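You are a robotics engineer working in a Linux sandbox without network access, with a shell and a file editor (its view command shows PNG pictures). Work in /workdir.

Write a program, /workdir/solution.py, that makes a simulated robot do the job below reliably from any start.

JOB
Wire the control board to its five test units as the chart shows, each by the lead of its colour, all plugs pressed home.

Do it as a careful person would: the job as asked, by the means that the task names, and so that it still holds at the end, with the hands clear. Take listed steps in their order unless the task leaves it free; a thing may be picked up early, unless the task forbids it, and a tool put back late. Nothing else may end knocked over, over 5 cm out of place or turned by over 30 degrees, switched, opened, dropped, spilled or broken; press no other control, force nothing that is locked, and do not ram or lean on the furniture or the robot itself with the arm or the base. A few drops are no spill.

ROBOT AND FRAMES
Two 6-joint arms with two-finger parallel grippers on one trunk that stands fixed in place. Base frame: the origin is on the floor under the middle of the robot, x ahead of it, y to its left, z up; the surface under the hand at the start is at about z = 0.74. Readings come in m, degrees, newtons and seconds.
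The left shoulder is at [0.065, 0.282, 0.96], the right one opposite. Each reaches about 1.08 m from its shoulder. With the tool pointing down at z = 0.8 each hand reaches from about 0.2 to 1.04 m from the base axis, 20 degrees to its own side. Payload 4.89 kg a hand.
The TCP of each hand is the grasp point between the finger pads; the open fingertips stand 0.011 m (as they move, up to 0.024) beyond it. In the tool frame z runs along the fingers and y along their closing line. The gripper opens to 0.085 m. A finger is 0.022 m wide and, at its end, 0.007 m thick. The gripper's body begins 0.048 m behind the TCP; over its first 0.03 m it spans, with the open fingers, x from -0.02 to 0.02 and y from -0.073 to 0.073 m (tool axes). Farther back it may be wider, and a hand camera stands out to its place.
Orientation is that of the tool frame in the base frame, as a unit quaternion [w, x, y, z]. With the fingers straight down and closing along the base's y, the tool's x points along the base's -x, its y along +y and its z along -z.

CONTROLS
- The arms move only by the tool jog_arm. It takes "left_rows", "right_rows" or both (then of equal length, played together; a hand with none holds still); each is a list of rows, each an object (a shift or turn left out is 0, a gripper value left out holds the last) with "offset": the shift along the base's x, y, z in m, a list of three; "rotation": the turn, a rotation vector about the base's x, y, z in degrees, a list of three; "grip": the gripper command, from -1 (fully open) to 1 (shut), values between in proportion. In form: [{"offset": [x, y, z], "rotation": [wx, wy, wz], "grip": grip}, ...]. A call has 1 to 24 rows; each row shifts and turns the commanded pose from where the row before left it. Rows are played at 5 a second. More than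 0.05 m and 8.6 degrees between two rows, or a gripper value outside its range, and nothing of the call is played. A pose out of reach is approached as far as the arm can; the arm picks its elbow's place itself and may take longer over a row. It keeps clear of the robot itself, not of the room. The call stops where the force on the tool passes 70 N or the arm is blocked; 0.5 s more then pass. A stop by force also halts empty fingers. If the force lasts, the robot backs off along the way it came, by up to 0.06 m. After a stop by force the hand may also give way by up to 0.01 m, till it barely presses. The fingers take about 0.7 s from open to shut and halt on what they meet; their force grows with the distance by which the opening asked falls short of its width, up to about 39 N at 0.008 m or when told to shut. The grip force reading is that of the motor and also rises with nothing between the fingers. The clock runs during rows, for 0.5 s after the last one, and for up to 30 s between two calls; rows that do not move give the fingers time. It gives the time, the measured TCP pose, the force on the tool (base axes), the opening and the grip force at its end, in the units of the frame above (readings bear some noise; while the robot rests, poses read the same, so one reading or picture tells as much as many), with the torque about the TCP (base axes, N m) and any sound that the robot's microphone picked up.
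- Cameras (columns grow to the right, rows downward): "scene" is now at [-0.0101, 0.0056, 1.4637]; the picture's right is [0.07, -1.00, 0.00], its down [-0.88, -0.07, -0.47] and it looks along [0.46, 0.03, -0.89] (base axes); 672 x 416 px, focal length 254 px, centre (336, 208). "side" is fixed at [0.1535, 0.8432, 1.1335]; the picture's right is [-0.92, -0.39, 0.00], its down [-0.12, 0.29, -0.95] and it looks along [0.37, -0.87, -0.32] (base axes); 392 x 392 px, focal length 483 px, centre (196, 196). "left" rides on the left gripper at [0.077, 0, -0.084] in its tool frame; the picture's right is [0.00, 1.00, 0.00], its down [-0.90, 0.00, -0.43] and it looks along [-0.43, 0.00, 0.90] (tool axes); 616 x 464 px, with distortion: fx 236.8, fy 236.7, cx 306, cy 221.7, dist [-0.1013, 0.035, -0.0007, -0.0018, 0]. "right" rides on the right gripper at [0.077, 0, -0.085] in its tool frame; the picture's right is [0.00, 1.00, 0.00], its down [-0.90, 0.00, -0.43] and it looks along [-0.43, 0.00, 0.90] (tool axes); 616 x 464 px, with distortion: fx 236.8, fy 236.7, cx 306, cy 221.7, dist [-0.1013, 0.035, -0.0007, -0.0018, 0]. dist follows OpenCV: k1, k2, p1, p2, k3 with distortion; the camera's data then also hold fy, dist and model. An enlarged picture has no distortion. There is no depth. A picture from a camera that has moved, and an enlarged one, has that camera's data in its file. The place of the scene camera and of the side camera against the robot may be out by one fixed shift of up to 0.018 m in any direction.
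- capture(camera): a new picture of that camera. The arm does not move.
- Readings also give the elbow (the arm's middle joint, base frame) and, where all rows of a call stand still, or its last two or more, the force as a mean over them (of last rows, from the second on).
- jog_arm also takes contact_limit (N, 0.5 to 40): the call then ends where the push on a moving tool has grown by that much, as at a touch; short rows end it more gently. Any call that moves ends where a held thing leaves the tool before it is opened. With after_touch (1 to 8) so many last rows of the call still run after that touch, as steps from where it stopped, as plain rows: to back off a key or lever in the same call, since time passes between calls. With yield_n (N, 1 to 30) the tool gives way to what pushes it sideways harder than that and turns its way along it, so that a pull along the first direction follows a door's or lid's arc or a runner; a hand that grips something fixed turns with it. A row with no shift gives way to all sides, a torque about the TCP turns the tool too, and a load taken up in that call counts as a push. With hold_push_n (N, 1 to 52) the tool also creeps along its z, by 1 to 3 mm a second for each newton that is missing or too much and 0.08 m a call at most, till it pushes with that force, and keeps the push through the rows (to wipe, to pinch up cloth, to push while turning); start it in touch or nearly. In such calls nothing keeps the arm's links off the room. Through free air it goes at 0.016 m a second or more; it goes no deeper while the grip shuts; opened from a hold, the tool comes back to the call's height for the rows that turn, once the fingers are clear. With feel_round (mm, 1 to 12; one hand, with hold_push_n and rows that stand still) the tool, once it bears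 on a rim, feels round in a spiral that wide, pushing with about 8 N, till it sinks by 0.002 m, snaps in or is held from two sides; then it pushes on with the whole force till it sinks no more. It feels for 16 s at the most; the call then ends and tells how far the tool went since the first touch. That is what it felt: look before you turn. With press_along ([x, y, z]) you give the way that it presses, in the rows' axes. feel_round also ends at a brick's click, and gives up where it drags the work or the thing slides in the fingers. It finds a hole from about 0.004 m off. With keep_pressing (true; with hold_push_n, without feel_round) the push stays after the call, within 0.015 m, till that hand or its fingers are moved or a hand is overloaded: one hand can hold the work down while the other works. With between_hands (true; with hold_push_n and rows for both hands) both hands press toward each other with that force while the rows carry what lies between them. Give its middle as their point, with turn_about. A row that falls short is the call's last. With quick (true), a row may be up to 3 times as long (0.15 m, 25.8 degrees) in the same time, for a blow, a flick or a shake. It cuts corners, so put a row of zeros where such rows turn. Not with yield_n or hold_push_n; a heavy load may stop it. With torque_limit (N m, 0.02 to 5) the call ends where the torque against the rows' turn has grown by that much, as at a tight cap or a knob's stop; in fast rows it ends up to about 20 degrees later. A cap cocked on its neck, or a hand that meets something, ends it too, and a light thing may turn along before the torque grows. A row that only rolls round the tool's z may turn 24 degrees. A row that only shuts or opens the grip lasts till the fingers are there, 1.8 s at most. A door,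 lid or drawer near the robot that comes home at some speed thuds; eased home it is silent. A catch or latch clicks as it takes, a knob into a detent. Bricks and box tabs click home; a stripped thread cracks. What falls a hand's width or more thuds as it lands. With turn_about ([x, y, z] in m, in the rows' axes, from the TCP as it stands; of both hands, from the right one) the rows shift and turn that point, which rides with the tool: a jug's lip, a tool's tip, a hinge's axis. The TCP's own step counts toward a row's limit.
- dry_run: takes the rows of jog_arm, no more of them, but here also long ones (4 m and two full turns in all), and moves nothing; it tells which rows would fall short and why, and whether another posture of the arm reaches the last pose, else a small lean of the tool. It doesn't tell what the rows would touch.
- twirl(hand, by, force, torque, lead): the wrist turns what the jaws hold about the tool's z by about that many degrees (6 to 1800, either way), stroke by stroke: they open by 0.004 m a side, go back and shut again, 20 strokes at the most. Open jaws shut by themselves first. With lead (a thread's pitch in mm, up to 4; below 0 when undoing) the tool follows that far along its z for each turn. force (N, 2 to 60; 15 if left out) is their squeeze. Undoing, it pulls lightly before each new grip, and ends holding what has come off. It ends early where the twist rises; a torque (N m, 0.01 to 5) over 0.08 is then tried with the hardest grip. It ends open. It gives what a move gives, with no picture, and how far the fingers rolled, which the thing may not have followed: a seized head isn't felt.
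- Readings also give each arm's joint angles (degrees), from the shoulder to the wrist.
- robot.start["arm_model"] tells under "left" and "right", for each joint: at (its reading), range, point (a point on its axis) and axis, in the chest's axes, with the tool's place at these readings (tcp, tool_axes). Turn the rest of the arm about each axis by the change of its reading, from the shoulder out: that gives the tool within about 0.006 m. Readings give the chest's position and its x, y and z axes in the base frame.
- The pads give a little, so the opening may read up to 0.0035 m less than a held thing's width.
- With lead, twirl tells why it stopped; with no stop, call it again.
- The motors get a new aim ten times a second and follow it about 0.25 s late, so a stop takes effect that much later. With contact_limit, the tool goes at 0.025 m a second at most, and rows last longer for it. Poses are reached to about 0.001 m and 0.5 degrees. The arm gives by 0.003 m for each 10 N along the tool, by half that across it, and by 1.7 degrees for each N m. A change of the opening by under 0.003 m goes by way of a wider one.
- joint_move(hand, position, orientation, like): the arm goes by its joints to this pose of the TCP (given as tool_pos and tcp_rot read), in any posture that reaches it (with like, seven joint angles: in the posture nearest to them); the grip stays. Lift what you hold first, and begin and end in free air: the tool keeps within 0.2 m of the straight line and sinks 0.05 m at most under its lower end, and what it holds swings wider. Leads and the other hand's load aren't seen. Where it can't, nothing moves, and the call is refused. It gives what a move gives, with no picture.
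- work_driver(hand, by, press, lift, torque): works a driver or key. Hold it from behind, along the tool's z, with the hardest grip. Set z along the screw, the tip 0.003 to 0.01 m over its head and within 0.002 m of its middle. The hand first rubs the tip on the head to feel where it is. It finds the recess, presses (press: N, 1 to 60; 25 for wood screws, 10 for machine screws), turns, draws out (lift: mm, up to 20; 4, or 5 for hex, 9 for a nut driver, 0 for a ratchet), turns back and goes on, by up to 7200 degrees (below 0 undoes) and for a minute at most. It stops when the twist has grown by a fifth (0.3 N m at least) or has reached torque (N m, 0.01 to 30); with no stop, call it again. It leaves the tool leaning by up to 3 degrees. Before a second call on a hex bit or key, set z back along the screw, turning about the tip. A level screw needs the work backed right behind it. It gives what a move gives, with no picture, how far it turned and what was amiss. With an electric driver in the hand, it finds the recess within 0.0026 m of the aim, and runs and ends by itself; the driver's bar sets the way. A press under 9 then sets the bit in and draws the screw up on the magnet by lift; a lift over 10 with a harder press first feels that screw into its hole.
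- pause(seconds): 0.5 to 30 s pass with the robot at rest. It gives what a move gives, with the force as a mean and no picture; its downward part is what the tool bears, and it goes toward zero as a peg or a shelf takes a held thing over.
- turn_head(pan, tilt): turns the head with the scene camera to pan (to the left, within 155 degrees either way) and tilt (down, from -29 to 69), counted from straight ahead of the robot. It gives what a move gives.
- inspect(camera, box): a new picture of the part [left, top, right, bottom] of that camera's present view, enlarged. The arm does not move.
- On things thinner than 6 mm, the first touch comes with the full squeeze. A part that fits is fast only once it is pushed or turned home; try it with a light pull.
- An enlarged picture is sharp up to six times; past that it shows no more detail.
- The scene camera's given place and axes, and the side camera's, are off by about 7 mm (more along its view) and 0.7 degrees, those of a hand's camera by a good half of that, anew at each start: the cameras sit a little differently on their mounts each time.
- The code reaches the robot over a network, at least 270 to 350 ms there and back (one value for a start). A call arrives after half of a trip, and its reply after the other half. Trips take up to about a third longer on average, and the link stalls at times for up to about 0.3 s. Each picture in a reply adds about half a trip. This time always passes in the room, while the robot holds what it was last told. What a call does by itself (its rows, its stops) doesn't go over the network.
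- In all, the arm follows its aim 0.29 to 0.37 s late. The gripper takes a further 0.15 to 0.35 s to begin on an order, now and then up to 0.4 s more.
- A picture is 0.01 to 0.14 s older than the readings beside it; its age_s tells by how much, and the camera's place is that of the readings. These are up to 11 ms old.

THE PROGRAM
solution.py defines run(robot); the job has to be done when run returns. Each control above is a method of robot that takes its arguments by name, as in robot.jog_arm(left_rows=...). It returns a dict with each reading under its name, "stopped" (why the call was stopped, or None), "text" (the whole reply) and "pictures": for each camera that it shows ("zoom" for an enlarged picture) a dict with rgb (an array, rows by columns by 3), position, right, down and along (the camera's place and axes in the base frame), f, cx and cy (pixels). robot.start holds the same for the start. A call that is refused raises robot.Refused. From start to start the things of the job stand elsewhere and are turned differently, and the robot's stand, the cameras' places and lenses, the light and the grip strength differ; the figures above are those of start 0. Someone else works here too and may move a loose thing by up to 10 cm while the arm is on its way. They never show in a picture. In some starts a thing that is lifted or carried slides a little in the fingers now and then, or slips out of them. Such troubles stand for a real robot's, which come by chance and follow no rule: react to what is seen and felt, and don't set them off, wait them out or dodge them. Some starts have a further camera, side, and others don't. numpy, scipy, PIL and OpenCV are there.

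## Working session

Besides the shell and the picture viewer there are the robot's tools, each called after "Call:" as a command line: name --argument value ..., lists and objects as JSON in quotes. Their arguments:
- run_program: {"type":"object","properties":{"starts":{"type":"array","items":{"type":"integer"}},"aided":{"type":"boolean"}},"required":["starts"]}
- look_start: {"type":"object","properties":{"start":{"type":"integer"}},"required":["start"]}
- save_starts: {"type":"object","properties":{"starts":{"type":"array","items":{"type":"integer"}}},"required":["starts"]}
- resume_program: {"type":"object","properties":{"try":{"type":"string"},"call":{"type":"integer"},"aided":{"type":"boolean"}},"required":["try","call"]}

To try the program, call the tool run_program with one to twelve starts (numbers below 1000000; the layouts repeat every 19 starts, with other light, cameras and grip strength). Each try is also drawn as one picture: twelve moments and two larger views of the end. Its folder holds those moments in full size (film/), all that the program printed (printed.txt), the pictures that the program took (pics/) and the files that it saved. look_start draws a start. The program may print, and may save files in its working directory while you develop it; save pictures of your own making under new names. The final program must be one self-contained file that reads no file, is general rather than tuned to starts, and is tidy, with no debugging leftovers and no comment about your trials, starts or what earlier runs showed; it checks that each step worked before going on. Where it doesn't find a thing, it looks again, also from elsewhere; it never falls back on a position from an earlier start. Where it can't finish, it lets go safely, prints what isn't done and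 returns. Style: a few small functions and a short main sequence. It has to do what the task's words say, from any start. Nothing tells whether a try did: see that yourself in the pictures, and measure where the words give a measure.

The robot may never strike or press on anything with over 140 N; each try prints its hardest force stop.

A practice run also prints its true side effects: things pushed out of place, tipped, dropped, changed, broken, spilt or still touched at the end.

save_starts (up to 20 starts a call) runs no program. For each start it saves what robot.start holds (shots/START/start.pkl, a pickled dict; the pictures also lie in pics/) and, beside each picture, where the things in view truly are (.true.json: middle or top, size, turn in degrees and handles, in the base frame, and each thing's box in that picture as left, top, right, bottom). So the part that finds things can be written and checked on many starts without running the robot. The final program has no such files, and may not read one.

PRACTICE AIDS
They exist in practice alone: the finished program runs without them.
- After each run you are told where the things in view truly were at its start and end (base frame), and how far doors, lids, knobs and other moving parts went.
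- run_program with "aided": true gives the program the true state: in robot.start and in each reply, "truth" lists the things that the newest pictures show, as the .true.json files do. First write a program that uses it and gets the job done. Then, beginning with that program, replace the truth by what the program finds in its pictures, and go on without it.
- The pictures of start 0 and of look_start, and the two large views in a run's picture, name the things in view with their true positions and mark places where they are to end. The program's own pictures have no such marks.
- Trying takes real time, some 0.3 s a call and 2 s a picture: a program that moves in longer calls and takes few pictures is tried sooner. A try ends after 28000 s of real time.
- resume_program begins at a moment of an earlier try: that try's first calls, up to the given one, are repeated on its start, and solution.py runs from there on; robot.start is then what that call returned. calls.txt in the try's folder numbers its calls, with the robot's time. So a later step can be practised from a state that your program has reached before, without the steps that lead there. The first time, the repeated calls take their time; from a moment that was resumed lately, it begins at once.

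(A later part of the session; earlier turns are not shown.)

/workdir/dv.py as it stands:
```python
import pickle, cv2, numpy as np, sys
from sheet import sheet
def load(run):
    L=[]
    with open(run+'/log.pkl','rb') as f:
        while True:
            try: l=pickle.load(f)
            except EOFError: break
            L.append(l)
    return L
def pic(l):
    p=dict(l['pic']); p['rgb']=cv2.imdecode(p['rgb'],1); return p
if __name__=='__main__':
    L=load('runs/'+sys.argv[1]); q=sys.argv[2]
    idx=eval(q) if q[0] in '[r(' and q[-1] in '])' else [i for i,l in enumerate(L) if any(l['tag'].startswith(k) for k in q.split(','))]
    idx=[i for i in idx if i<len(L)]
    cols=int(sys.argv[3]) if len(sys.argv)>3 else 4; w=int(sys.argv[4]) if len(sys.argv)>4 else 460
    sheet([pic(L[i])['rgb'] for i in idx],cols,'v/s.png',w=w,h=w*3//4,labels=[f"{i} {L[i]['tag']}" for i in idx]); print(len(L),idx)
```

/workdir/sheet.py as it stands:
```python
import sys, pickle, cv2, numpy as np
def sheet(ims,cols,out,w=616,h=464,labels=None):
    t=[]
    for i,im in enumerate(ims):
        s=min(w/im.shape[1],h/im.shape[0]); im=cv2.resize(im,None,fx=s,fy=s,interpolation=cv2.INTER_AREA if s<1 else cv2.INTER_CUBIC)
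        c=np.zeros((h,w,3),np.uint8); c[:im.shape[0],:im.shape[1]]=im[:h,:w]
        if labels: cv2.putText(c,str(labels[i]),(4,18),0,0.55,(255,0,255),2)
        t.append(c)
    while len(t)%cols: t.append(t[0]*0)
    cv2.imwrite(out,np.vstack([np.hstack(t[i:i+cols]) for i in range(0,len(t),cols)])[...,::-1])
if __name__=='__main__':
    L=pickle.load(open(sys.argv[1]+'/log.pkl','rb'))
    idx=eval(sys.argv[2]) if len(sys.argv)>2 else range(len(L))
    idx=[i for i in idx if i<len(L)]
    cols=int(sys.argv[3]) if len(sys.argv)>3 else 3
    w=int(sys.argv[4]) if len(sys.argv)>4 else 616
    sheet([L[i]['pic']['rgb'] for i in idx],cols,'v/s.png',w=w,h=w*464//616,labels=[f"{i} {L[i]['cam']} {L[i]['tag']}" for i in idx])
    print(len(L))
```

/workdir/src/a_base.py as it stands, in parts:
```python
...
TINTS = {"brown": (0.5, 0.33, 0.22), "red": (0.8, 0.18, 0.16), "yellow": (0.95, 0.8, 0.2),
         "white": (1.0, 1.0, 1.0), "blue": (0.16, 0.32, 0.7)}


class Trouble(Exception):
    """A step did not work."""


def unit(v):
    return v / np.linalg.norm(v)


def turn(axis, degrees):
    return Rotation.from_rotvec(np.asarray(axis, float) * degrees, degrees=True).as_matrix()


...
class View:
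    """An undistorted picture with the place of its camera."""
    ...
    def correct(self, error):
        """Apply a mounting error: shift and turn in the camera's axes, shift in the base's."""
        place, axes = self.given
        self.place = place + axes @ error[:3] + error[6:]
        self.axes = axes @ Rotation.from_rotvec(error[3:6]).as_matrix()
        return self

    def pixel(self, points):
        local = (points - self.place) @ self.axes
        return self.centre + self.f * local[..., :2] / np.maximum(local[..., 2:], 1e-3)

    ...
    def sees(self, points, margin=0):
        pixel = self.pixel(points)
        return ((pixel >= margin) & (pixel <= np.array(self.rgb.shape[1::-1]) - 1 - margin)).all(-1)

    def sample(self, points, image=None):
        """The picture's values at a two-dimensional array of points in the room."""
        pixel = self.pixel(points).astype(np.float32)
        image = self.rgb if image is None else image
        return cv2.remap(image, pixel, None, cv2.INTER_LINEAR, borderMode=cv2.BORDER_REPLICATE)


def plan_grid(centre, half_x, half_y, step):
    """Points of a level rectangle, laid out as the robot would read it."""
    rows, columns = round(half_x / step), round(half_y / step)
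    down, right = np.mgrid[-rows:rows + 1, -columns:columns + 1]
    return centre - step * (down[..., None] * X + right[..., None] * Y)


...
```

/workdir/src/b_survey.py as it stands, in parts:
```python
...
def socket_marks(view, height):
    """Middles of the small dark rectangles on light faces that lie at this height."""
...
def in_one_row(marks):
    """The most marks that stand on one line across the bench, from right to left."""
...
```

Call:
run_program --starts '[0]'

```text
start 0: the program ran to its end; ended at 497 s after 1266 calls; force stops 0; side effects: none; picture: runs/009_start0/film.png
truly, at the start (base frame, m): brown lead middle [0.309, -0.127, 0.743]; brown plug middle [0.328, -0.02, 0.746], turned -23.0 degrees; brown plug middle [0.372, -0.039, 0.746], turned -23.0 degrees; red lead middle [0.236, -0.12, 0.744]; red plug middle [0.211, -0.014, 0.746], turned 1.0 degrees; red plug middle [0.259, -0.013, 0.747], turned 0.0 degrees; yellow lead middle [0.297, 0.247, 0.743]; yellow plug middle [0.335, 0.322, 0.746], turned -7.0 degrees; yellow plug middle [0.383, 0.316, 0.746], turned -8.0 degrees; white lead middle [0.317, 0.134, 0.743]; white plug middle [0.318, 0.244, 0.746], turned -16.0 degrees; white plug middle [0.364, 0.231, 0.746], turned -16.0 degrees; blue lead middle [0.254, -0.037, 0.743]; blue plug middle [0.229, 0.069, 0.746], turned 0.0 degrees; blue plug middle [0.277, 0.069, 0.746], turned 0.0 degrees; wiring chart middle [0.68, -0.045, 0.873], turned -95.0 degrees
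truly, at the end (base frame, m): brown lead middle [0.309, -0.127, 0.743]; brown plug middle [0.328, -0.02, 0.746], turned -23.0 degrees; brown plug middle [0.372, -0.039, 0.746], turned -23.0 degrees; red lead middle [0.236, -0.12, 0.744]; red plug middle [0.211, -0.014, 0.746], turned 1.0 degrees; red plug middle [0.259, -0.013, 0.747], turned 0.0 degrees; yellow lead middle [0.297, 0.247, 0.743]; yellow plug middle [0.335, 0.322, 0.746], turned -7.0 degrees; yellow plug middle [0.383, 0.316, 0.746], turned -8.0 degrees; white lead middle [0.317, 0.134, 0.743]; white plug middle [0.318, 0.244, 0.746], turned -16.0 degrees; white plug middle [0.364, 0.231, 0.746], turned -16.0 degrees; blue lead middle [0.254, -0.037, 0.743]; blue plug middle [0.229, 0.069, 0.746], turned 0.0 degrees; blue plug middle [0.277, 0.069, 0.746], turned 0.0 degrees; wiring chart middle [0.68, -0.045, 0.873], turned -95.0 degrees
```

```bash
cd /workdir && cat runs/009_start0/map.txt
```

```text
left ins 0.45 -0.31 ... ... ... ... ... .xx 
left ins 0.45 -0.21 ... ... ... ... ... ..x 
left ins 0.45 -0.11 ... ... ... ... ... ... 
left ins 0.45   0.0 ... ... ... ... ... ... 
left ins 0.45  0.12 ... ... ... ... ... ... 
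left ins 0.45  0.22 ... ... ..B ... ... ... 
left ins 0.45   0.3 ... ... ..B ..B ... ... 
left ins 0.5 -0.31 ... ... ... ... ... xxx 
left ins 0.5 -0.21 ... ... ... ... ... ..x 
left ins 0.5 -0.11 ... ... ... ... ... ... 
left ins 0.5   0.0 ... ... ... ... ... ... 
left ins 0.5  0.12 ... ... ... ... ... ... 
left ins 0.5  0.22 ... ... ... ... ... ... 
left ins 0.5   0.3 ... ... ... ... ... ... 
left pick 0.22  -0.3 OOO OOO xxB xx. ... ... BBB 
left pick 0.22  -0.2 BOO OOO BBB ... ... ... BBB 
left pick 0.22 -0.05 BB. OOB BBB ... ... ... BBB 
left pick 0.22   0.1 BB. BBB BBB ... ... ... BBB 
left pick 0.22  0.25 BBB BBB BBB ... ... ..B BBB 
left pick 0.22  0.38 BBB BBB BBB ... ... ..B BBB 
left pick 0.3  -0.3 OOO OOO xx. xx. ... ... ... 
left pick 0.3  -0.2 OO. OO. ... ... ... ... ... 
left pick 0.3 -0.05 B.. OO. ... ... ... ... ... 
left pick 0.3   0.1 B.. ... ... ... ... ... BB. 
left pick 0.3  0.25 BBB ... ... ... ... ... BBB 
left pick 0.3  0.38 BBB BBB ... ... ... ... ..B 
left pick 0.38  -0.3 OO. ... xx. xx. x.. ... ... 
left pick 0.38  -0.2 O.. O.. x.. x.. ... ... ... 
left pick 0.38 -0.05 B.. ... ... ... ... ... ... 
left pick 0.38   0.1 B.. ... ... ... ... ... ... 
left pick 0.38  0.25 BBB B.. ... ... ... ... ... 
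left pick 0.38  0.38 BBx BBB ... ... ... ... ... 
right ins 0.45 -0.31 ... ... ... .BB ..B ... 
right ins 0.45 -0.21 ... ... ... ... ..B ... 
right ins 0.45 -0.11 ... ... ... ... ... ... 
right ins 0.45   0.0 ... ... ... ... ... ... 
right ins 0.45  0.12 xxx ... ... ... ... ... 
right ins 0.45  0.22 xxx ..x ... ... ... ... 
right ins 0.45   0.3 xxx .xx ... ... ... ... 
right ins 0.5 -0.31 ... ... ... ... ... ... 
right ins 0.5 -0.21 ... ... ... ... ... ... 
right ins 0.5 -0.11 ... ... ... ... ... ... 
right ins 0.5   0.0 ... ... ... ... ... ... 
right ins 0.5  0.12 ..x ... ... ... ... ... 
right ins 0.5  0.22 xxx ..x ... ... ... ... 
right ins 0.5   0.3 xxx xxx ... ... ... ... 
right pick 0.22  -0.3 xxx BBB BBB ..B ... ... BBB 
right pick 0.22  -0.2 xxx BBB BBB ... ... ... BBB 
right pick 0.22 -0.05 xxx BBx BBB ... ... ... BBB 
right pick 0.22   0.1 xxx xxx BBB ... ... ... BBB 
right pick 0.22  0.25 xxx xxx BBB ... ... x.. xBB 
right pick 0.22  0.38 xxx xxx BBB ... ... xxx xxx 
right pick 0.3  -0.3 xxx BBB .BB ... ... ... ... 
right pick 0.3  -0.2 xxx BBB BBB ... ... ... ... 
right pick 0.3 -0.05 xxx BB. B.. ... ... ... ... 
right pick 0.3   0.1 xxx xxx ... ... ... ... ... 
right pick 0.3  0.25 xxx xxx ... ... ... x.. x.. 
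right pick 0.3  0.38 xxx xxx ... ... x.. xxx xxx 
right pick 0.38  -0.3 xxx BBB ... ... ... ... ... 
right pick 0.38  -0.2 xxx BBB ... ... ... ... ... 
right pick 0.38 -0.05 xxx B.. ... ... ... ... ... 
right pick 0.38   0.1 xxx xxx ... ... ... ... ... 
right pick 0.38  0.25 xxx xxx ... ... ... xx. xx. 
right pick 0.38  0.38 xxx xxx ... ... xx. xxx xxx 
```

```bash
cd /workdir && for s in 1 2 3 4; do grep -hE "feel_round|INHAND|RESULT" runs/008_start$s/detail.txt | grep -B2 -E "RESULT (brown|white|red|blue) 0|RESULT.* ok" | grep -v "out of reach" | sed -E "s/'size.*'yaw'/yaw/; s/, 'foot_top_z[^}]*//; s/\{'name': //; s/jog_arm 5 \{.*\} //; s/left joints allow[^]]*]//; s/the commanded pose is[^;]*;//; s/stopped in row 5 \(left hand\): //; s/it sank and bears again, or is held from two sides/SANK/" | cut -c1-230 | grep -v '^--' | paste -sd' ' | sed 's/INHAND/\nINHAND/g'; done | cut -c1-400; python3 - <<'E'
from dv import *
ims=[];lab=[]
for s,c in ((3,'brown'),(3,'red'),(1,'white'),(2,'blue')):
    L=load(f'runs/008_start{s}')
    for t in ('held','front','above','home','left'):
        l=[l for l in L if l['tag']==t+' '+c][0]; ims.append(pic(l)['rgb']); lab.append(f'{s} {t} {c}')
sheet(ims,5,'v/s.png',w=380,h=285,labels=lab)
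E
```

```text
INHAND 'brown plug', 'centre': [0.418, 0.083, 0.806], yaw: 89.0, 'tilt': 1} exp centre [0.4187 0.0844 0.805 ]   #51 t=91.5 [0.4302, 0.0839, 0.8023] [ 1.1 46.1  0.3] F [1.1, 0.4, 1.7] gap 0.016 SANK;  the commanded pose is now the measured one RESULT brown 0 ok d10.5 g16.0 y-5 
INHAND 'white plug', 'centre': [0.417, -0.048, 0.793], yaw: 79.0, 'tilt': 13} exp centre [ 0.4189 -0.0448  0.8069]   #112 t=202.1 [0.4292, -0.0411, 0.8007] [ 0.7 44.6 -1.4] F [-10.4, -10.0, 7.2] gap 0.0   the left tool went since the first touch: [-0.0021, 0.0019, 0.0001] RESULT white 0 FAIL d12.8 g14.0 y4 
INHAND 'red plug', 'centre': [0.418, 0.021, 0.805], yaw: 90.0, 'tilt': 1} exp centre [0.4192 0.0211 0.8052]   #231 t=440.6 [0.4282, 0.0201, 0.8024] [ 0.4 48.7 -0.3] F [0.7, 0.4, 2.0] gap 0.0162 SANK;  the commanded pose is now the measured one RESULT red 0 ok d10.2 g16.2 y-2 
INHAND 'blue plug', 'centre': [0.419, -0.011, 0.805], yaw: 91.0, 'tilt': 2} exp centre [ 0.4191 -0.0116  0.8048]   #267 t=498.1 [0.4293, -0.0119, 0.8036] [-0.8 46.8  0.3] F [0.6, -0.6, 1.8] gap 0.0128 SANK;  the commanded pose is now the measured one RESULT blue 0 ok d9.2 g13.3 y17

INHAND 'brown plug', 'centre': [0.42, 0.137, 0.806], yaw: 89.0, 'tilt': 1} exp centre [0.421  0.1366 0.8065]   #52 t=91.2 [0.4292, 0.1336, 0.801] [ 0.  48.8  0.5] F [0.5, 0.4, 1.5] gap 0.0157 SANK;  the commanded pose is now the measured one RESULT brown 0 ok d10.9 g15.7 y19 
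INHAND 'white plug', 'centre': [0.387, 0.194, 0.861], yaw: 27.0, 'tilt': 7} exp centre [0.3856 0.195  0.8597] RESULT white 0 FAIL d-59.1 g13.2 y27 
INHAND 'red plug', 'centre': [0.421, 0.071, 0.806], yaw: 89.0, 'tilt': 1} exp centre [0.4211 0.0706 0.8065]   #232 t=407.6 [0.4291, 0.07, 0.8025] [ 0.  48.3  0.2] F [0.3, 0.4, 0.4] gap 0.0162 SANK;  the commanded pose is now the measured one RESULT red 0 ok d10.5 g16.2 y12 
INHAND 'blue plug', 'centre': [0.414, 0.037, 0.799], yaw: 88.0, 'tilt': 7} exp centre [0.4181 0.0378 0.8031]   #290 t=513.4 [0.4341, 0.0384, 0.8082] [ 0.9 41.3 -0.7] F [-0.1, 0.6, 0.8] gap 0.0133 SANK;  the commanded pose is now the measured one RESULT blue 0 ok d4.6 g13.3 y-24

INHAND 'brown plug', 'centre': [0.477, 0.085, 0.804], yaw: 89.0, 'tilt': 12} exp centre [0.4725 0.0854 0.8046]   #52 t=102.4 [0.481, 0.0842, 0.8036] [ 0.6 46.4 -1.1] F [1.1, 6.5, 7.9] gap 0.0161   the left tool went since the first touch: [0.0001, 0.0001, -0.0051] RESULT brown 0 FAIL d8.3 g16.1 y-14 
INHAND 'white plug', 'centre': [0.47, -0.045, 0.804], yaw: 90.0, 'tilt': 3} exp centre [ 0.4706 -0.0457  0.8052]   #113 t=194.4 [0.4737, -0.0438, 0.803] [ 0.2 47.9 -0.7] F [0.4, 0.2, 2.2] gap 0.0129 SANK;  the commanded pose is now the measured one RESULT white 0 ok d10.0 g13.2 y14 
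INHAND 'red plug', 'centre': [0.47, 0.021, 0.806], yaw: 89.0, 'tilt': 1} exp centre [0.4704 0.0216 0.8057]   #232 t=415.0 [0.4788, 0.0217, 0.8112] [ 3.  47.2  2.1] F [-0.8, 4.2, 7.4] gap 0.0158   the left tool went since the first touch: [-0.0011, 0.002, -0.0035] stops so far: 1, the hardest at 91 N RESULT red 0 FAIL d1.6 g15.8 y-4 
INHAND 'red plug', 'centre': [0.469, 0.251, 0.802], yaw: 91.0, 'tilt': 7} exp centre [0.4713 0.2508 0.805 ]   #260 t=458.4 [0.4813, 0.2499, 0.8078] [-0.  43.1 -0.2] F [-0.5, 0.4, 1.5] gap 0.0159 SANK;  the commanded pose is now the measured one RESULT red 1 ok d6.3 g15.9 y95 
INHAND 'blue plug', 'centre': [0.469, -0.012, 0.806], yaw: 89.0, 'tilt': 0} exp centre [ 0.4691 -0.0116  0.8064]   #288 t=502.6 [0.4797, -0.0119, 0.803] [ 0.7 46.7 -0.7] F [-0.5, 0.5, 1.8] gap 0.0129 SANK;  the commanded pose is now the measured one RESULT blue 0 ok d9.6 g12.9 y34 
INHAND 'blue plug', 'centre': [0.47, -0.239, 0.806], yaw: 90.0, 'tilt': 1} exp centre [ 0.4704 -0.2393  0.8055]   #316 t=545.9 [0.4799, -0.2398, 0.8025] [ 0.2 46.3 -0.5] F [0.4, -1.1, -0.1] gap 0.0127 SANK;  the commanded pose is now the measured one RESULT blue 1 ok d10.6 g12.7 y74

INHAND 'brown plug', 'centre': [0.468, 0.036, 0.804], yaw: 89.0, 'tilt': 1} exp centre [0.4692 0.0357 0.8044]   #50 t=87.6 [0.4793, 0.0344, 0.8034] [ 1.1 47.9 -1.1] F [-0.6, 0.2, 1.3] gap 0.0159 SANK;  the commanded pose is now the measured one RESULT brown 0 ok d9.9 g15.9 y-1 
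INHAND 'white plug', 'centre': [0.47, -0.095, 0.804], yaw: 90.0, 'tilt': 1} exp centre [ 0.47   -0.0945  0.8047]   #121 t=203.7 [0.4798, -0.094, 0.8029] [ 1.3 46.8 -0. ] F [-0.7, 0.2, 1.1] gap 0.0128 SANK;  the commanded pose is now the measured one RESULT white 0 ok d9.3 g12.9 y-1 
INHAND 'red plug', 'centre': [0.47, -0.029, 0.804], yaw: 89.0, 'tilt': 1} exp centre [ 0.4707 -0.0293  0.8044]   #219 t=389.4 [0.4789, -0.0299, 0.8038] [-0.5 47.   0.2] F [-0.4, -0.3, 1.1] gap 0.0159 SANK;  the commanded pose is now the measured one RESULT red 0 ok d9.7 g15.9 y21 
INHAND 'blue plug', 'centre': [0.471, -0.063, 0.805], yaw: 90.0, 'tilt': 0} exp centre [ 0.4712 -0.0621  0.8068]   #279 t=491.0 [0.4775, -0.0626, 0.8044] [-0.3 47.5  1.3] F [0.1, 0.0, 0.8] gap 0.0126 SANK;  the commanded pose is now the measured one RESULT blue 0 ok d8.7 g12.3 y-3 
INHAND 'blue plug', 'centre': [0.469, -0.289, 0.805], yaw: 90.0, 'tilt': 1} exp centre [ 0.4689 -0.2893  0.8051]   #306 t=533.9 [0.4806, -0.2901, 0.8031] [-0.1 47.2  0.6] F [0.2, -0.6, 0.8] gap 0.0129 SANK;  the commanded pose is now the measured one RESULT blue 1 ok d9.8 g12.9 y65
```

View /workdir/v/s.png

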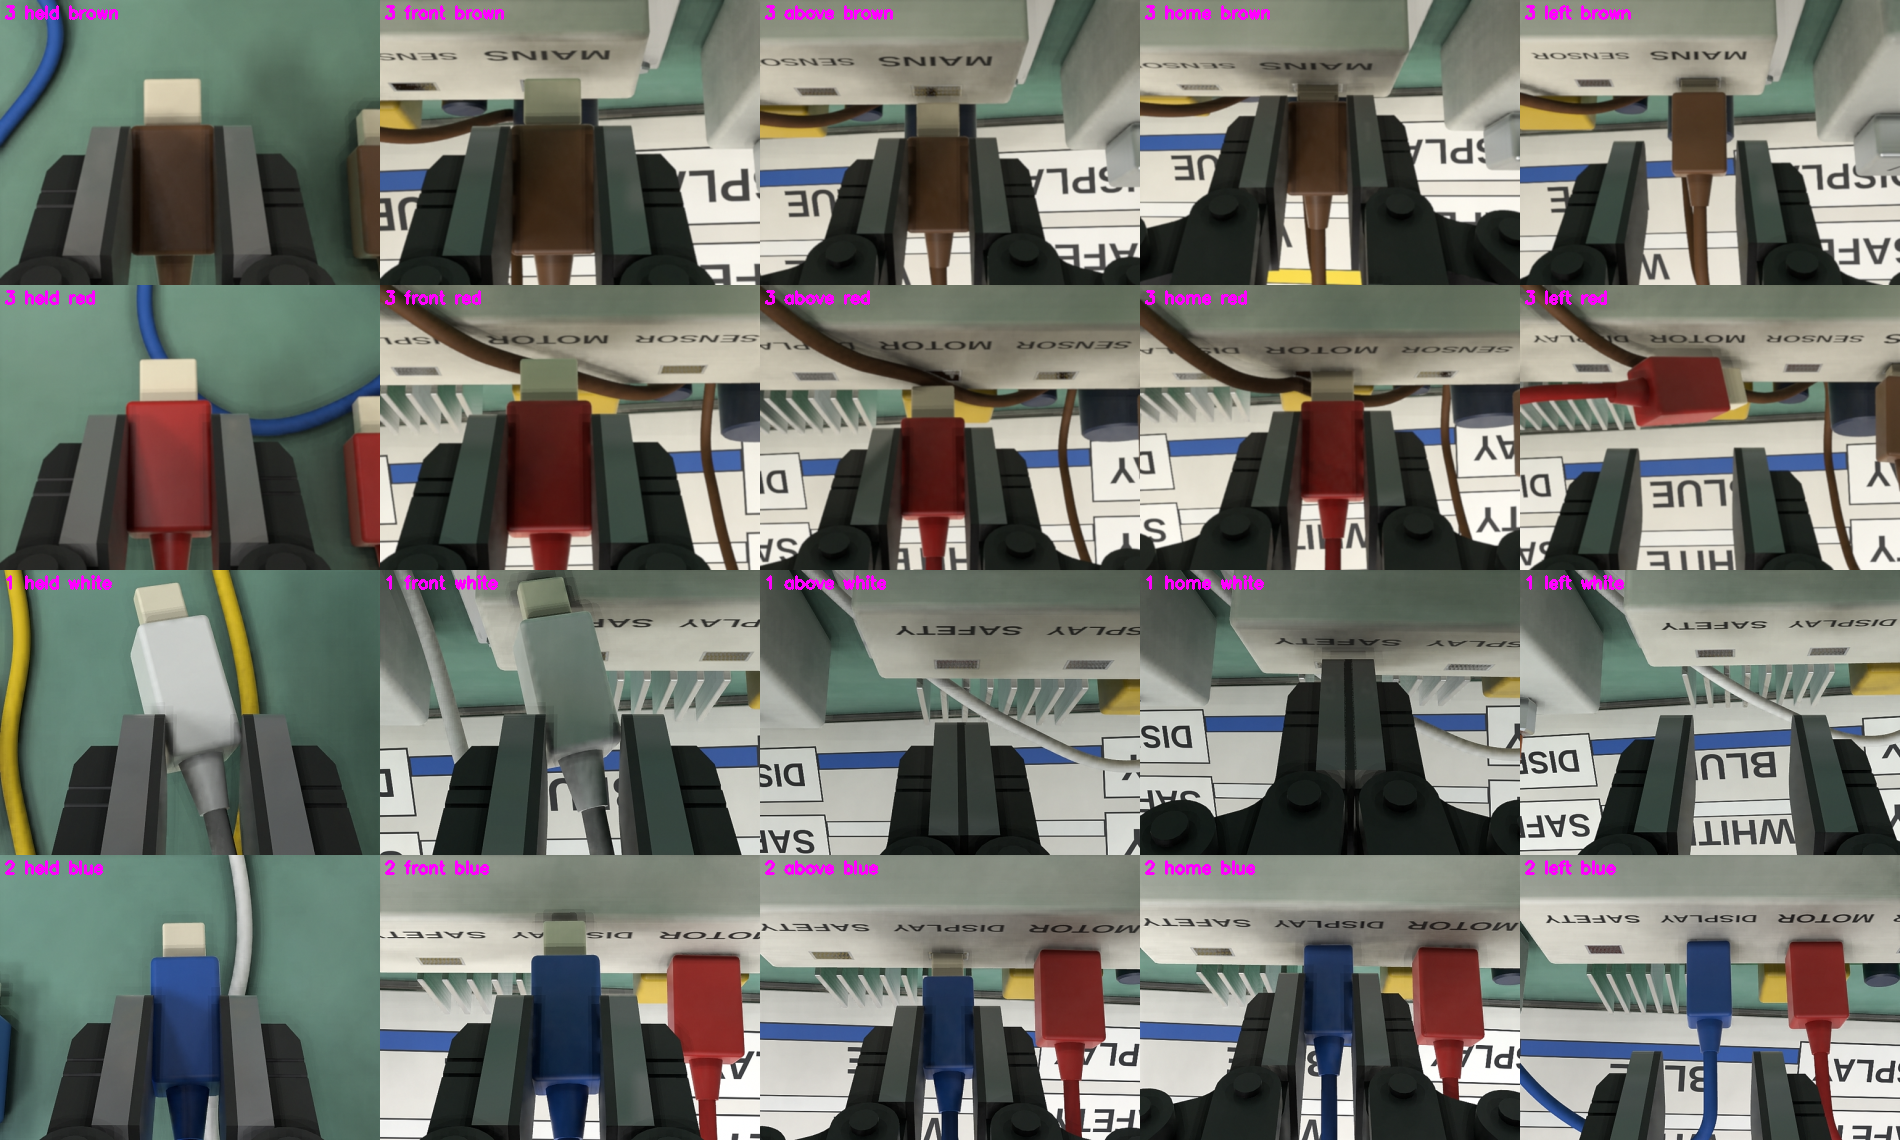

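```bash
cd /workdir && cat > t4.py <<'E'
import pickle
exec(open('src/a_base.py').read()+open('src/b_survey.py').read())
from dv import load,pic
np.set_printoptions(precision=2,suppress=True,linewidth=200)
def undist(p):
    K=np.array([[p['f'],0,p['cx']-.5],[0,p['fy'],p['cy']-.5],[0,0,1]])
    q=dict(p); q['rgb']=cv2.undistort(p['rgb'],K,p['dist']); return q
def ch(c): return np.r_[np.log(c[0]/c[1]),np.log(c[2]/c[1]),c.max()]
st={}
for s in range(1,13):
    L=pickle.load(open(f'runs/007_start{s}/log.pkl','rb'))
    V=[View(L[i]['pic']) for i in range(3,8)]
    m=in_one_row(socket_marks(V[4],0.777))
    white=np.median(V[4].sample(plan_grid(m[1]-0.011*X,0.003,0.015,0.001)),axis=(0,1))
    print(s,white.round(),end='; ')
    m2=in_one_row(socket_marks(V[2],0.777))
    st.setdefault('board',[]).append(ch(np.median(V[2].sample(plan_grid(m2[3]-0.011*X,0.003,0.015,0.001)),axis=(0,1))/white))
    for i in (2,8,9):
        v=View(undist(L[i]['pic']))
        for t in L[i]['truth']:
            if t['name'].endswith('plug'):
                a=turn(Z,t['yaw'])@Y; c=np.array(t['centre'])
                if not v.sees(c,20): continue
                # refine by best local uniformity
                g=v.sample(plan_grid(c+0.006*Z,0.003,0.005,0.001)).reshape(-1,3)
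                st.setdefault(t['name'],[]).append(ch(np.median(g,0)/white))
                g=v.sample(plan_grid(c-0.024*np.cross(Z,a)*0+0.04*a-0.006*Z,0.003,0.005,0.001)).reshape(-1,3)
                st.setdefault('mat',[]).append(ch(np.median(g,0)/white))
for s in (1,2,3,4):
    L=load(f'runs/008_start{s}')
    v=View(pic(L[10])).correct(L[-1]['err']); m=in_one_row(socket_marks(v,0.777))
    white=np.median(v.sample(plan_grid(m[1]-0.011*X,0.003,0.015,0.001)),axis=(0,1))
    for l in L:
        if l['tag'].startswith('close'):
            v=View(pic(l)).correct(l['err'])
            for t in l['truth']:
                if t['name'].endswith('plug') and t['tilt']==90 and abs(t['yaw'])<36:
                    a=turn(Z,t['yaw'])@Y; c=np.array(t['centre'])
                    if v.sees(c+0.016*a,20):
                        st.setdefault('tip',[]).append(ch(np.median(v.sample(plan_grid(c+0.0165*a+0.002*Z,0.001,0.001,0.0005)),axis=(0,1))/white))
                        st.setdefault('c '+t['name'],[]).append(ch(np.median(v.sample(plan_grid(c+0.006*Z,0.003,0.003,0.0005)),axis=(0,1))/white))
print()
for k,v in st.items(): print(k,len(v),*np.percentile(v,[10,50,90],axis=0))
L=load('runs/008_start2')
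from sheet import sheet
sheet([pic(L[i])['rgb'] for i in (5,7,9,11)],2,'v/s.png',labels=[5,7,9,11])
E
python3 t4.py
```

```text
1 [188. 193. 186.]; 2 [185. 187. 182.]; 3 [205. 204. 190.]; 4 [179. 182. 170.]; 5 [155. 150. 138.]; 6 [162. 160. 153.]; 7 [175. 190. 189.]; 8 [151. 149. 133.]; 9 [191. 190. 171.]; 10 [193. 193. 181.]; 11 [153. 154. 145.]; 12 [143. 142. 135.]; 
board 12 [ 0.02 -0.03  0.98] [ 0.02 -0.03  1.06] [ 0.03 -0.02  1.18]
brown plug 72 [ 0.22 -0.3   0.55] [ 0.31 -0.24  0.64] [ 0.34 -0.12  0.75]
mat 315 [-0.28 -0.1   0.68] [-0.26 -0.08  0.79] [-0.21 -0.05  0.89]
red plug 54 [ 0.7  -0.03  0.87] [0.9  0.01 1.03] [1.04 0.03 1.17]
yellow plug 48 [ 0.11 -1.41  0.96] [ 0.17 -1.23  1.21] [ 0.17 -0.86  1.32]
white plug 69 [-0.02  0.    0.96] [0.01 0.02 1.24] [0.01 0.03 1.4 ]
blue plug 72 [-0.53  0.39  0.85] [-0.34  0.5   1.  ] [-0.25  0.61  1.12]
tip 48 [ 0.01 -0.09  1.1 ] [ 0.04 -0.07  1.2 ] [ 0.05 -0.02  1.35]
c white plug 8 [0.   0.02 1.17] [0.01 0.03 1.31] [0.02 0.04 1.46]
c yellow plug 12 [ 0.13 -1.24  1.08] [ 0.16 -1.    1.23] [ 0.17 -0.75  1.33]
c red plug 12 [ 0.83 -0.01  0.91] [0.94 0.01 1.03] [1.07 0.03 1.08]
c blue plug 8 [-0.45  0.48  0.85] [-0.38  0.54  0.98] [-0.28  0.59  1.14]
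c brown plug 8 [ 0.26 -0.25  0.66] [ 0.31 -0.22  0.71] [ 0.32 -0.15  0.76]
```

View /workdir/v/s.png

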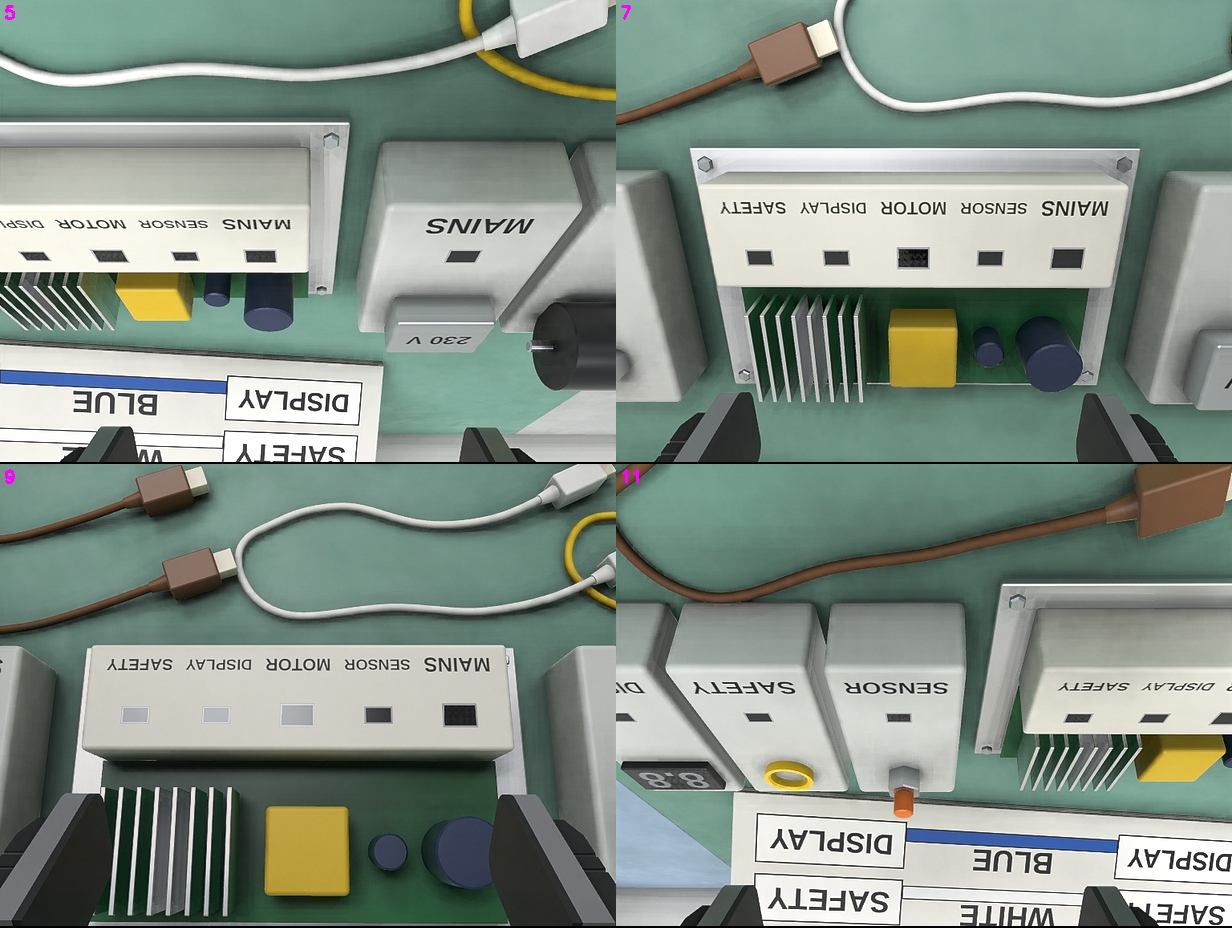

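```bash
cd /workdir && cat > t5.py <<'E'
exec(open('src/a_base.py').read())
from dv import load,pic
np.set_printoptions(precision=4,suppress=True,linewidth=200)
L=load('runs/008_start2'); e=L[-1]['err']
V={i:View(pic(L[i])).correct(e) for i in range(4,12)}
def tri(d):
    s=least_squares(lambda p:np.ravel([V[i].pixel(p)-np.array(u) for i,u in d.items()]),[0.47,0.05,0.77])
    return (s.x-[0.45,0.07,0.777])*1e3, np.abs(s.fun).max().round(1)
print('relay',tri({7:(276,386),9:(266,430),5:(130,319)}))
print('cap',tri({7:(436,366),5:(268,318)}))
print('fin back',tri({7:(246,402),9:(229,450),5:(115,329)}))
print('fin front',tri({7:(246,316),9:(230,324)}))
print('block back',tri({7:(102,287),9:(84,287)}),'front',tri({7:(88,186),9:(88,182)}))
ims=[]
for i in (4,5,10,11):
    ims.append(pic(L[i])['rgb'])
from sheet import sheet
sheet([ims[0],ims[2]],2,'v/s.png',labels=[4,10])
E
python3 t5.py
```

```text
relay (array([ 67.015 , -11.5627,  -5.7621]), np.float64(4.3))
cap (array([50.7643, 63.8108,  1.7537]), np.float64(0.7))
fin back (array([ 74.3288, -24.5938,  -3.2782]), np.float64(0.9))
fin front (array([ 28.4273, -24.5372,  -3.7481]), np.float64(4.1))
block back (array([ 14.1787, -84.1285,  -2.7073]), np.float64(0.7)) front (array([-28.8779, -84.226 ,  -2.2171]), np.float64(5.6))
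```

View /workdir/v/s.png

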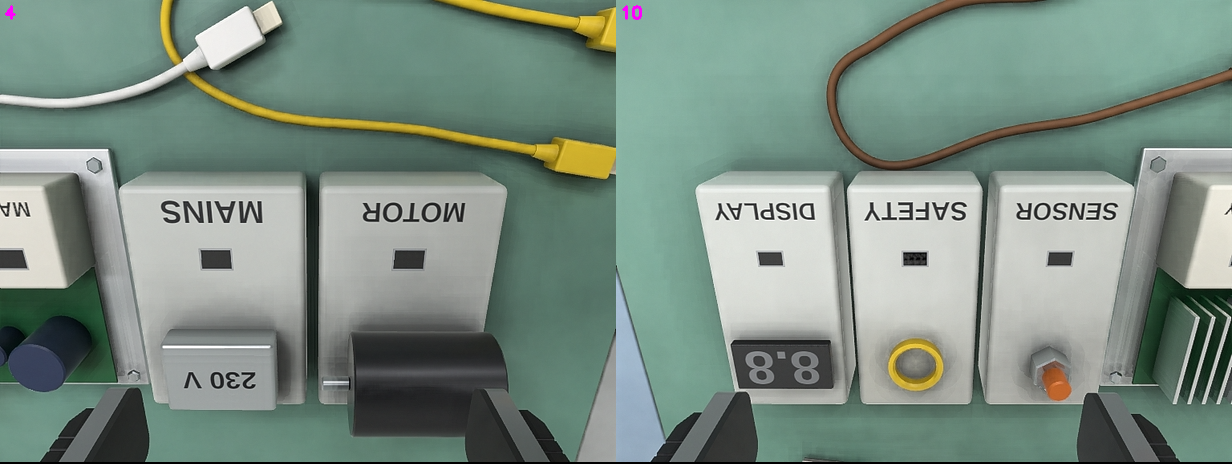

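View /workdir/runs/008_start3/film/10_462s.png

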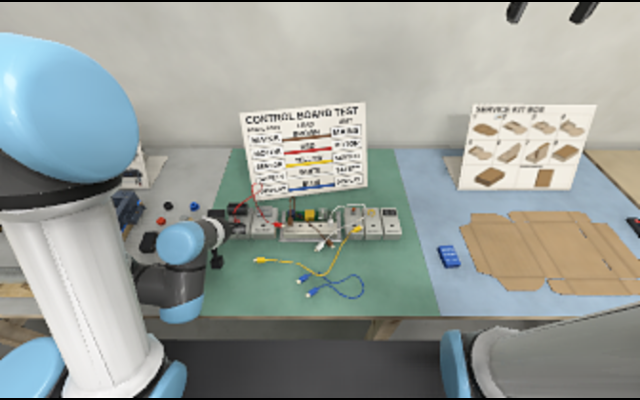

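```bash
cd /workdir && cat > src/b2_plug.py <<'E'
# ---------------------------------------------------------------- seeing plugs

class Plug:
    """A plug's pose: the middle of its body; axes toward the tip, across its wide and its thin side."""

    def __init__(self, colour, centre, axes, quality=0.0):
        self.colour, self.centre, self.axes, self.quality = colour, centre, axes, quality
        self.body, self.blade = SIZES[colour]

    @property
    def tip(self):
        return self.centre + (self.body[0] + 2 * self.blade[0]) * self.axes[:, 0]

    def carried(self, place, axes):
        """This pose, given in a frame with that place and those axes, in the frame outside."""
        return Plug(self.colour, place + axes @ self.centre, axes @ self.axes, self.quality)

    def seen_from(self, place, axes):
        return self.carried(-axes.T @ place, axes.T)


def colour_map(view, colour):
    """How well each pixel fits a colour, from 0 to 1."""
    hue, tolerance, palest, deepest, darkest = HUES[colour]
    h, s, v = cv2.split(cv2.cvtColor(cv2.GaussianBlur(view.rgb, (0, 0), 0.8), cv2.COLOR_RGB2HSV))
    margins = [(tolerance - np.abs((h - hue + 180) % 360 - 180)) / 6, (s - palest) / 0.08,
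               (deepest - s) / 0.08, (v - darkest) / (0.4 * darkest)]
    return np.clip(np.min(margins, 0) + 0.5, 0, 1)


def slopes(image, blur):
    image = cv2.GaussianBlur(image, (0, 0), blur)
    return [cv2.Sobel(image, cv2.CV_32F, dx, 1 - dx, scale=1 / 8) for dx in (1, 0)]


def edge_map(view):
    """Thin edges, each with its strength along twice its angle."""
    dx, dy = slopes(np.log(view.rgb + 0.06), 1.2)
    thin = cv2.Canny(np.int16(dx * 4000), np.int16(dy * 4000), 16, 32, L2gradient=True) > 0
    power = (dx * dx + dy * dy).sum(2) + 1e-9
    weight = thin / (power + 0.025 * np.sqrt(power))
    return np.dstack([(dx * dx - dy * dy).sum(2) * weight, (2 * dx * dy).sum(2) * weight])


def box_edges(half):
    """Points on a box's edges, with each edge's direction, its two faces' normals and the length stood for."""
    samples = []
    for axis in range(3):
        along, first, second = np.roll(np.eye(3), -axis, 0)
        count = max(2, round(half[axis] / 0.0015))
        for a, b in ((1, 1), (1, -1), (-1, 1), (-1, -1)):
            for share in (np.arange(count) + 0.5) * 2 / count - 1:
                point = (share * along + a * first + b * second) * half
                samples.append([point, along, a * first, b * second, np.full(3, 2000 * half[axis] / count)])
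    return np.array(samples).transpose(1, 0, 2)


def behind_box(points, eye, half):
    ray = eye - points + 1e-9
    near, far = (-half - points) / ray, (half - points) / ray
    return np.maximum(np.minimum(near, far).max(-1), 0) < np.maximum(near, far).min(-1)


class PlugMatcher:
    """Scores poses of a plug by how its outline, edges and colours meet those in some views."""

    def __init__(self, colour, views, centre):
        self.colour, self.views = colour, views
        body, blade = SIZES[colour]
        self.parts = [(np.zeros(3), body, 0.001, box_edges(body - 0.001)),
                      ((body[0] + blade[0]) * X, blade, 0.0004, box_edges(blade - 0.0004))]
        self.spine = np.outer([-0.024, -0.02, -0.016, -0.007, 0, 0.007, 0.016, 0.019], X)
        self.scales = [view.f / ((centre - view.place) @ view.axes[:, 2]) for view in views]
        self.maps = [(edge_map(view), colour_map(view, colour), colour_map(view, "blade")) for view in views]
        self.fields = {}

    def blurred(self, blur):
        if blur not in self.fields:
            self.fields[blur] = []
            for scale, (edges, *colours) in zip(self.scales, self.maps):
                size = max(blur * scale, 1.0)
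                near_edges = cv2.GaussianBlur(edges, (0, 0), size)
                parts = [np.dstack([near_edges, *slopes(colour, size)]) * size * 2.5 for colour in colours]
                self.fields[blur].append((parts, cv2.GaussianBlur(np.dstack(colours), (0, 0), size)))
        return self.fields[blur]

    def outline(self, part, eye):
        """Edge points of a part as seen from the eye, their outward normals, weights and which are its rim."""
        middle, _, radius, (points, along, first, second, length) = self.parts[part]
        sight = eye - middle - points
        sight /= np.linalg.norm(sight, axis=-1, keepdims=True)
        faces = (sight * first).sum(-1) > 0, (sight * second).sum(-1) > 0
        rim = faces[0] ^ faces[1]
        normal = np.cross(along, sight)
        foreshortening = np.linalg.norm(normal, axis=-1, keepdims=True) + 1e-9
        normal *= np.sign((normal * (first + second)).sum(-1, keepdims=True)) / foreshortening
        points = middle + points + radius * np.where(rim[..., None], normal, (first + second) * 0.707)
        other, half = self.parts[1 - part][:2]
        shown = (faces[0] | faces[1]) & ~behind_box(points - other, eye - other, half - 0.0003)
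        return points, normal, shown * length[:, 0] * foreshortening[..., 0], rim

    def score(self, centres, axes, blur):
        total, to_room = 0, axes.transpose(0, 2, 1)
        for view, (fields, colours) in zip(self.views, self.blurred(blur)):
            eye = (view.place - centres)[:, None] @ axes
            for part, field in enumerate(fields):
                points, normal, weight, rim = self.outline(part, eye)
                right, down = ((normal @ to_room) @ view.axes[:, :2]).transpose(2, 0, 1)
                size = np.hypot(right, down) + 1e-9
                right, down = right / size, down / size
                cos2, sin2, rise_x, rise_y = view.sample(centres[:, None] + points @ to_room, field).transpose(2, 0, 1)
                edge = np.clip(cos2 * (right ** 2 - down ** 2) + sin2 * 2 * right * down, 0, 1)
                fall = -(rise_x * right + rise_y * down)
                total += (weight * np.where(rim, edge + fall - 0.3, 0.7 * edge - 0.15)).sum(1) * (1 + 0.5 * part)
            own, pale = view.sample(centres[:, None] + self.spine @ to_room, colours).transpose(2, 0, 1)
            total += 8 * (own[:, :6] - 1).sum(1) + 8 * (pale[:, 6:] - 1).sum(1)
        return total / (100 * len(self.views))

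    def refine(self, plug, blur, shift, twist, rounds, prior=None):
        """The best pose near a given one, by drawing poses ever closer about the best so far."""
        mean, spread = np.zeros(6), np.diag(np.r_[[shift] * 3, np.radians([1.5 * twist, twist, twist])] ** 2)
        for _ in range(rounds):
            steps = np.vstack([mean, mean + RANDOM.normal(size=(63, 6)) @ np.linalg.cholesky(spread).T])
            centres, axes = plug.centre + steps[:, :3], plug.axes @ Rotation.from_rotvec(steps[:, 3:]).as_matrix()
            scores = self.score(centres, axes, blur) - (prior(centres, axes) if prior else 0)
            order = np.argsort(-scores)[:10]
            spread = 0.6 * spread + 0.04 * (steps[order] - mean).T @ (steps[order] - mean)
            mean = steps[order].mean(0)
        return Plug(self.colour, centres[order[0]], axes[order[0]], scores[order[0]])

    def best(self, guesses, prior=None):
        for keep, blur, shift, twist, rounds in ((5, 0.0015, 0.002, 16, 7), (3, 0.0006, 0.001, 8, 12),
                                                 (1, 0.0003, 0.0005, 4, 22)):
            guesses = [self.refine(plug, blur, shift, twist, rounds, prior) for plug in guesses]
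            guesses = sorted(guesses, key=lambda plug: -plug.quality)[:keep]
        return guesses[0]


def lumps(view, colour, height, ignore=None):
    """Pixels in the middle of patches of a colour that are thicker than a cord."""
    mask = np.uint8(colour_map(view, colour) > 0.5)
    scale = view.f / ((view.point(np.array(mask.shape[::-1]) / 2, height) - view.place) @ view.axes[:, 2])
    if ignore is not None:
        mask[ignore] = 0
    thickness = cv2.distanceTransform(mask, cv2.DIST_L2, 5) / scale
    count, parts, _, middles = cv2.connectedComponentsWithStats(np.uint8(thickness > 0.0042))
    return [middles[i] for i in range(1, count) if thickness[parts == i].max() < 0.0125]


def meeting_point(views, pixels):
    """The point nearest to the rays through these pixels, and how far it misses them."""
    rays = [unit(view.point(pixel, 0) - view.place) for view, pixel in zip(views, pixels)]
    across = [np.eye(3) - np.outer(ray, ray) for ray in rays]
    point = np.linalg.solve(sum(across), sum(a @ view.place for a, view in zip(across, views)))
    return point, max(np.linalg.norm(a @ (point - view.place)) for a, view in zip(across, views))


def fit_plug(colour, views, centre):
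    guesses = [Plug(colour, centre, turn(Z, yaw) @ turn(Y, 10) @ turn(X, roll))
               for yaw in range(0, 360, 45) for roll in (0, 60, 120)]
    return PlugMatcher(colour, views, centre).best(guesses)


E
python3 - <<'E'
s=open('/workdir/src/a_base.py').read()
s=s.replace('''"blue": (0.16, 0.32, 0.7)}
''','''"blue": (0.16, 0.32, 0.7)}
# Hue, its tolerance, least and most saturation, least brightness; after white balance.
HUES = {"brown": (26, 15, 0.24, 0.72, 0.1), "red": (358, 12, 0.42, 1.1, 0.1), "yellow": (52, 13, 0.42, 1.1, 0.25),
        "white": (0, 190, -1, 0.15, 0.5), "blue": (218, 16, 0.42, 1.1, 0.15), "blade": (50, 190, -1, 0.17, 0.5)}
# Half sizes of a plug's body and blade: along it, across its wide side, across its thin side.
LARGE = np.array([[0.0115, 0.008, 0.0065], [0.00475, 0.00575, 0.0035]])
SMALL = np.array([[0.0115, 0.0065, 0.0065], [0.00475, 0.00425, 0.00225]])
SIZES = {"brown": LARGE, "red": LARGE, "yellow": SMALL, "white": SMALL, "blue": SMALL}
RANDOM = np.random.default_rng(0)
''')
open('/workdir/src/a_base.py','w').write(s)
E
cat > off.py <<'E'
import pickle, sys, time
exec(open('src/a_base.py').read()+open('src/b_survey.py').read()+open('src/b2_plug.py').read())
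from dv import load,pic
from sheet import sheet
np.set_printoptions(precision=1,suppress=True,linewidth=200)
def white_of(L):
    v=View(pic(L[10])).correct(L[-1]['err']); m=in_one_row(socket_marks(v,0.777))
    return np.median(v.sample(plan_grid(m[1]-0.011*X,0.003,0.015,0.001)),axis=(0,1))
def view(l,white):
    v=View(pic(l)).correct(l['err']); v.rgb=v.rgb/np.float32(white); return v
def overlay(v,p,half=170):
    im=np.clip(v.rgb*170,0,255).astype(np.uint8); m=PlugMatcher.__new__(PlugMatcher)
    PlugMatcher.__init__(m,p.colour,[],p.centre)
    eye=((v.place-p.centre)@p.axes)[None,None]
    for part in (0,1):
        pts,n,w,rim=m.outline(part,eye)
        for q,ww,r in zip(v.pixel(p.centre+pts[0]@p.axes.T),w[0],rim[0]):
            if ww>0: cv2.circle(im,(int(q[0]*16),int(q[1]*16)),26,(255,0,255) if r else (0,255,255),-1,cv2.LINE_AA,4)
    c=v.pixel(p.centre)
    return cv2.getRectSubPix(im,(2*half,2*half),(float(c[0]),float(c[1])))
def angs(p):
    y,pi,r=Rotation.from_matrix(p.axes).as_euler('ZYX',degrees=True); return np.array([y,pi,(r+90)%180-90])
E
cat > t6.py <<'E'
from off import *
ims=[];lab=[]
for s in eval(sys.argv[1]):
    L=load(f'runs/008_start{s}'); W=white_of(L)
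    for i,l in enumerate(L):
        if l['tag'].startswith('close') and L[i-1]['tag'].startswith('over'):
            col=l['tag'].split()[1]; V=[view(L[j],W) for j in (i,i+1)]
            mid=np.array([308,231.]); px=[min(lumps(v,col,0.75) or [mid*0],key=lambda q:np.linalg.norm(q-mid)) for v in V]
            c,miss=meeting_point(V,px); t0=time.time()
            p=fit_plug(col,V,c)
            T=[t for t in l['truth'] if t['name']==col+' plug']; t=min(T,key=lambda t:np.linalg.norm(t['centre']-p.centre))
            print(s,i,col,'init',(c-t['centre'])*1e3,'err',(p.centre-t['centre'])*1e3,angs(p),90-t['tilt'],'q %.2f'%p.quality,'%.1fs'%(time.time()-t0))
            ims.append(overlay(V[0],p,140)); lab.append(f'{s} {i}')
sheet(ims,7,'v/s.png',w=280,h=280,labels=lab)
E
python3 t6.py 1,3
```

```text
1 13 brown init [ 0.  -1.3  2.5] err [ 0.2 -0.4  0.2] [84.9  6.8 -1.1] 2 q 1.48 2.9s
1 22 brown init [-0.5 -0.5  0.5] err [-0.3  0.1 -0.3] [-123.4   27.3  -89.9] 28 q 1.17 5.7s
1 27 brown init [-0.  -0.4 -0.1] err [ 0.1  0.  -1.1] [-128.3   26.    89.2] 26 q 1.22 3.8s
1 32 white init [ 0.2 -1.1  6. ] err [ 0.3 -0.8  1.7] [94.2  2.1  0.6] 0 q 1.25 3.2s
1 41 white init [-14.4  27.5  16.3] err [-19.   24.3  24.5] [34.7  9.9 21.4] 10 q 0.03 3.0s
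1 50 yellow init [-0.2 -0.9  3.3] err [-0.3 -0.   1.9] [101.6   2.4   0.3] 0 q 1.31 3.2s
1 59 yellow init [-0.7 -0.7  0.2] err [ 0.1 -0.1 -0.5] [36.3  0.1 36. ] -1 q 1.50 4.5s
1 68 red init [-0.1 -0.9  2.7] err [-0.   0.2  0.5] [87.6  5.3  0.7] 0 q 1.44 4.0s
1 77 red init [0.5 0.4 3.2] err [ 0.4 -0.1  0.2] [-150.8    3.9   -2.5] 1 q 1.66 4.4s
1 80 blue init [ 0.3 -1.5  3.5] err [ 0.1 -0.3  1. ] [107.3   2.8   0.2] 0 q 1.34 4.8s
1 89 blue init [ 0.3 -0.1  0.5] err [-0.1  0.1 -0.1] [155.7  13.  -89.4] 13 q 1.32 3.4s
3 13 brown init [-0.  -0.4  3.6] err [0.2 0.4 0.9] [76.4  1.8 -0.5] 0 q 1.27 3.6s
3 22 brown init [ 0.9 -0.6 -0.3] err [ 0.7 -0.7 -1.3] [-135.3   31.4   79. ] 33 q 1.11 4.9s
3 27 brown init [-0.2 -1.1  1.5] err [ 0.1 -0.6 -1.4] [-138.1   25.5   89. ] 27 q 1.18 3.3s
3 32 white init [-0.3  0.7  1.7] err [-0.1  0.1  2.1] [103.2   5.9   2.7] 0 q 0.92 2.9s
3 41 white init [-0.3 -0.3  1.5] err [-0.4  0.1  0.6] [115.3  26.6 -75.4] 26 q 0.98 4.5s
3 46 white init [-0.4 -0.6  1.2] err [-0.2 -0.3 -1.6] [103.7  23.4 -58.4] 27 q 0.98 4.3s
3 51 yellow init [-0.4 -1.3  2.9] err [ 0.1 -0.3  2.2] [68.2  2.3 -0.6] 0 q 1.16 2.6s
3 60 yellow init [-0.5 -0.9  0.2] err [ 0.3 -0.3 -0. ] [37.9  1.2 32.8] 0 q 1.45 2.8s
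3 69 red init [ 0.5 -1.3  2.7] err [ 0.5 -0.3  0.5] [86.7  3.2 -0.8] 0 q 1.41 3.1s
3 78 red init [-0.1  0.2  1.1] err [-0.5  0.2 -0.6] [-175.1    5.1   -1. ] 7 q 1.27 3.1s
3 87 blue init [ 0.5 -0.8  3.9] err [-0.   0.5 -0.2] [124.5  -0.8   0.5] 0 q 1.34 2.9s
3 96 blue init [ 0.6 -0.2  0.9] err [-0.1 -0.  -0.2] [163.8   3.7  -0. ] 2 q 1.30 4.0s
```

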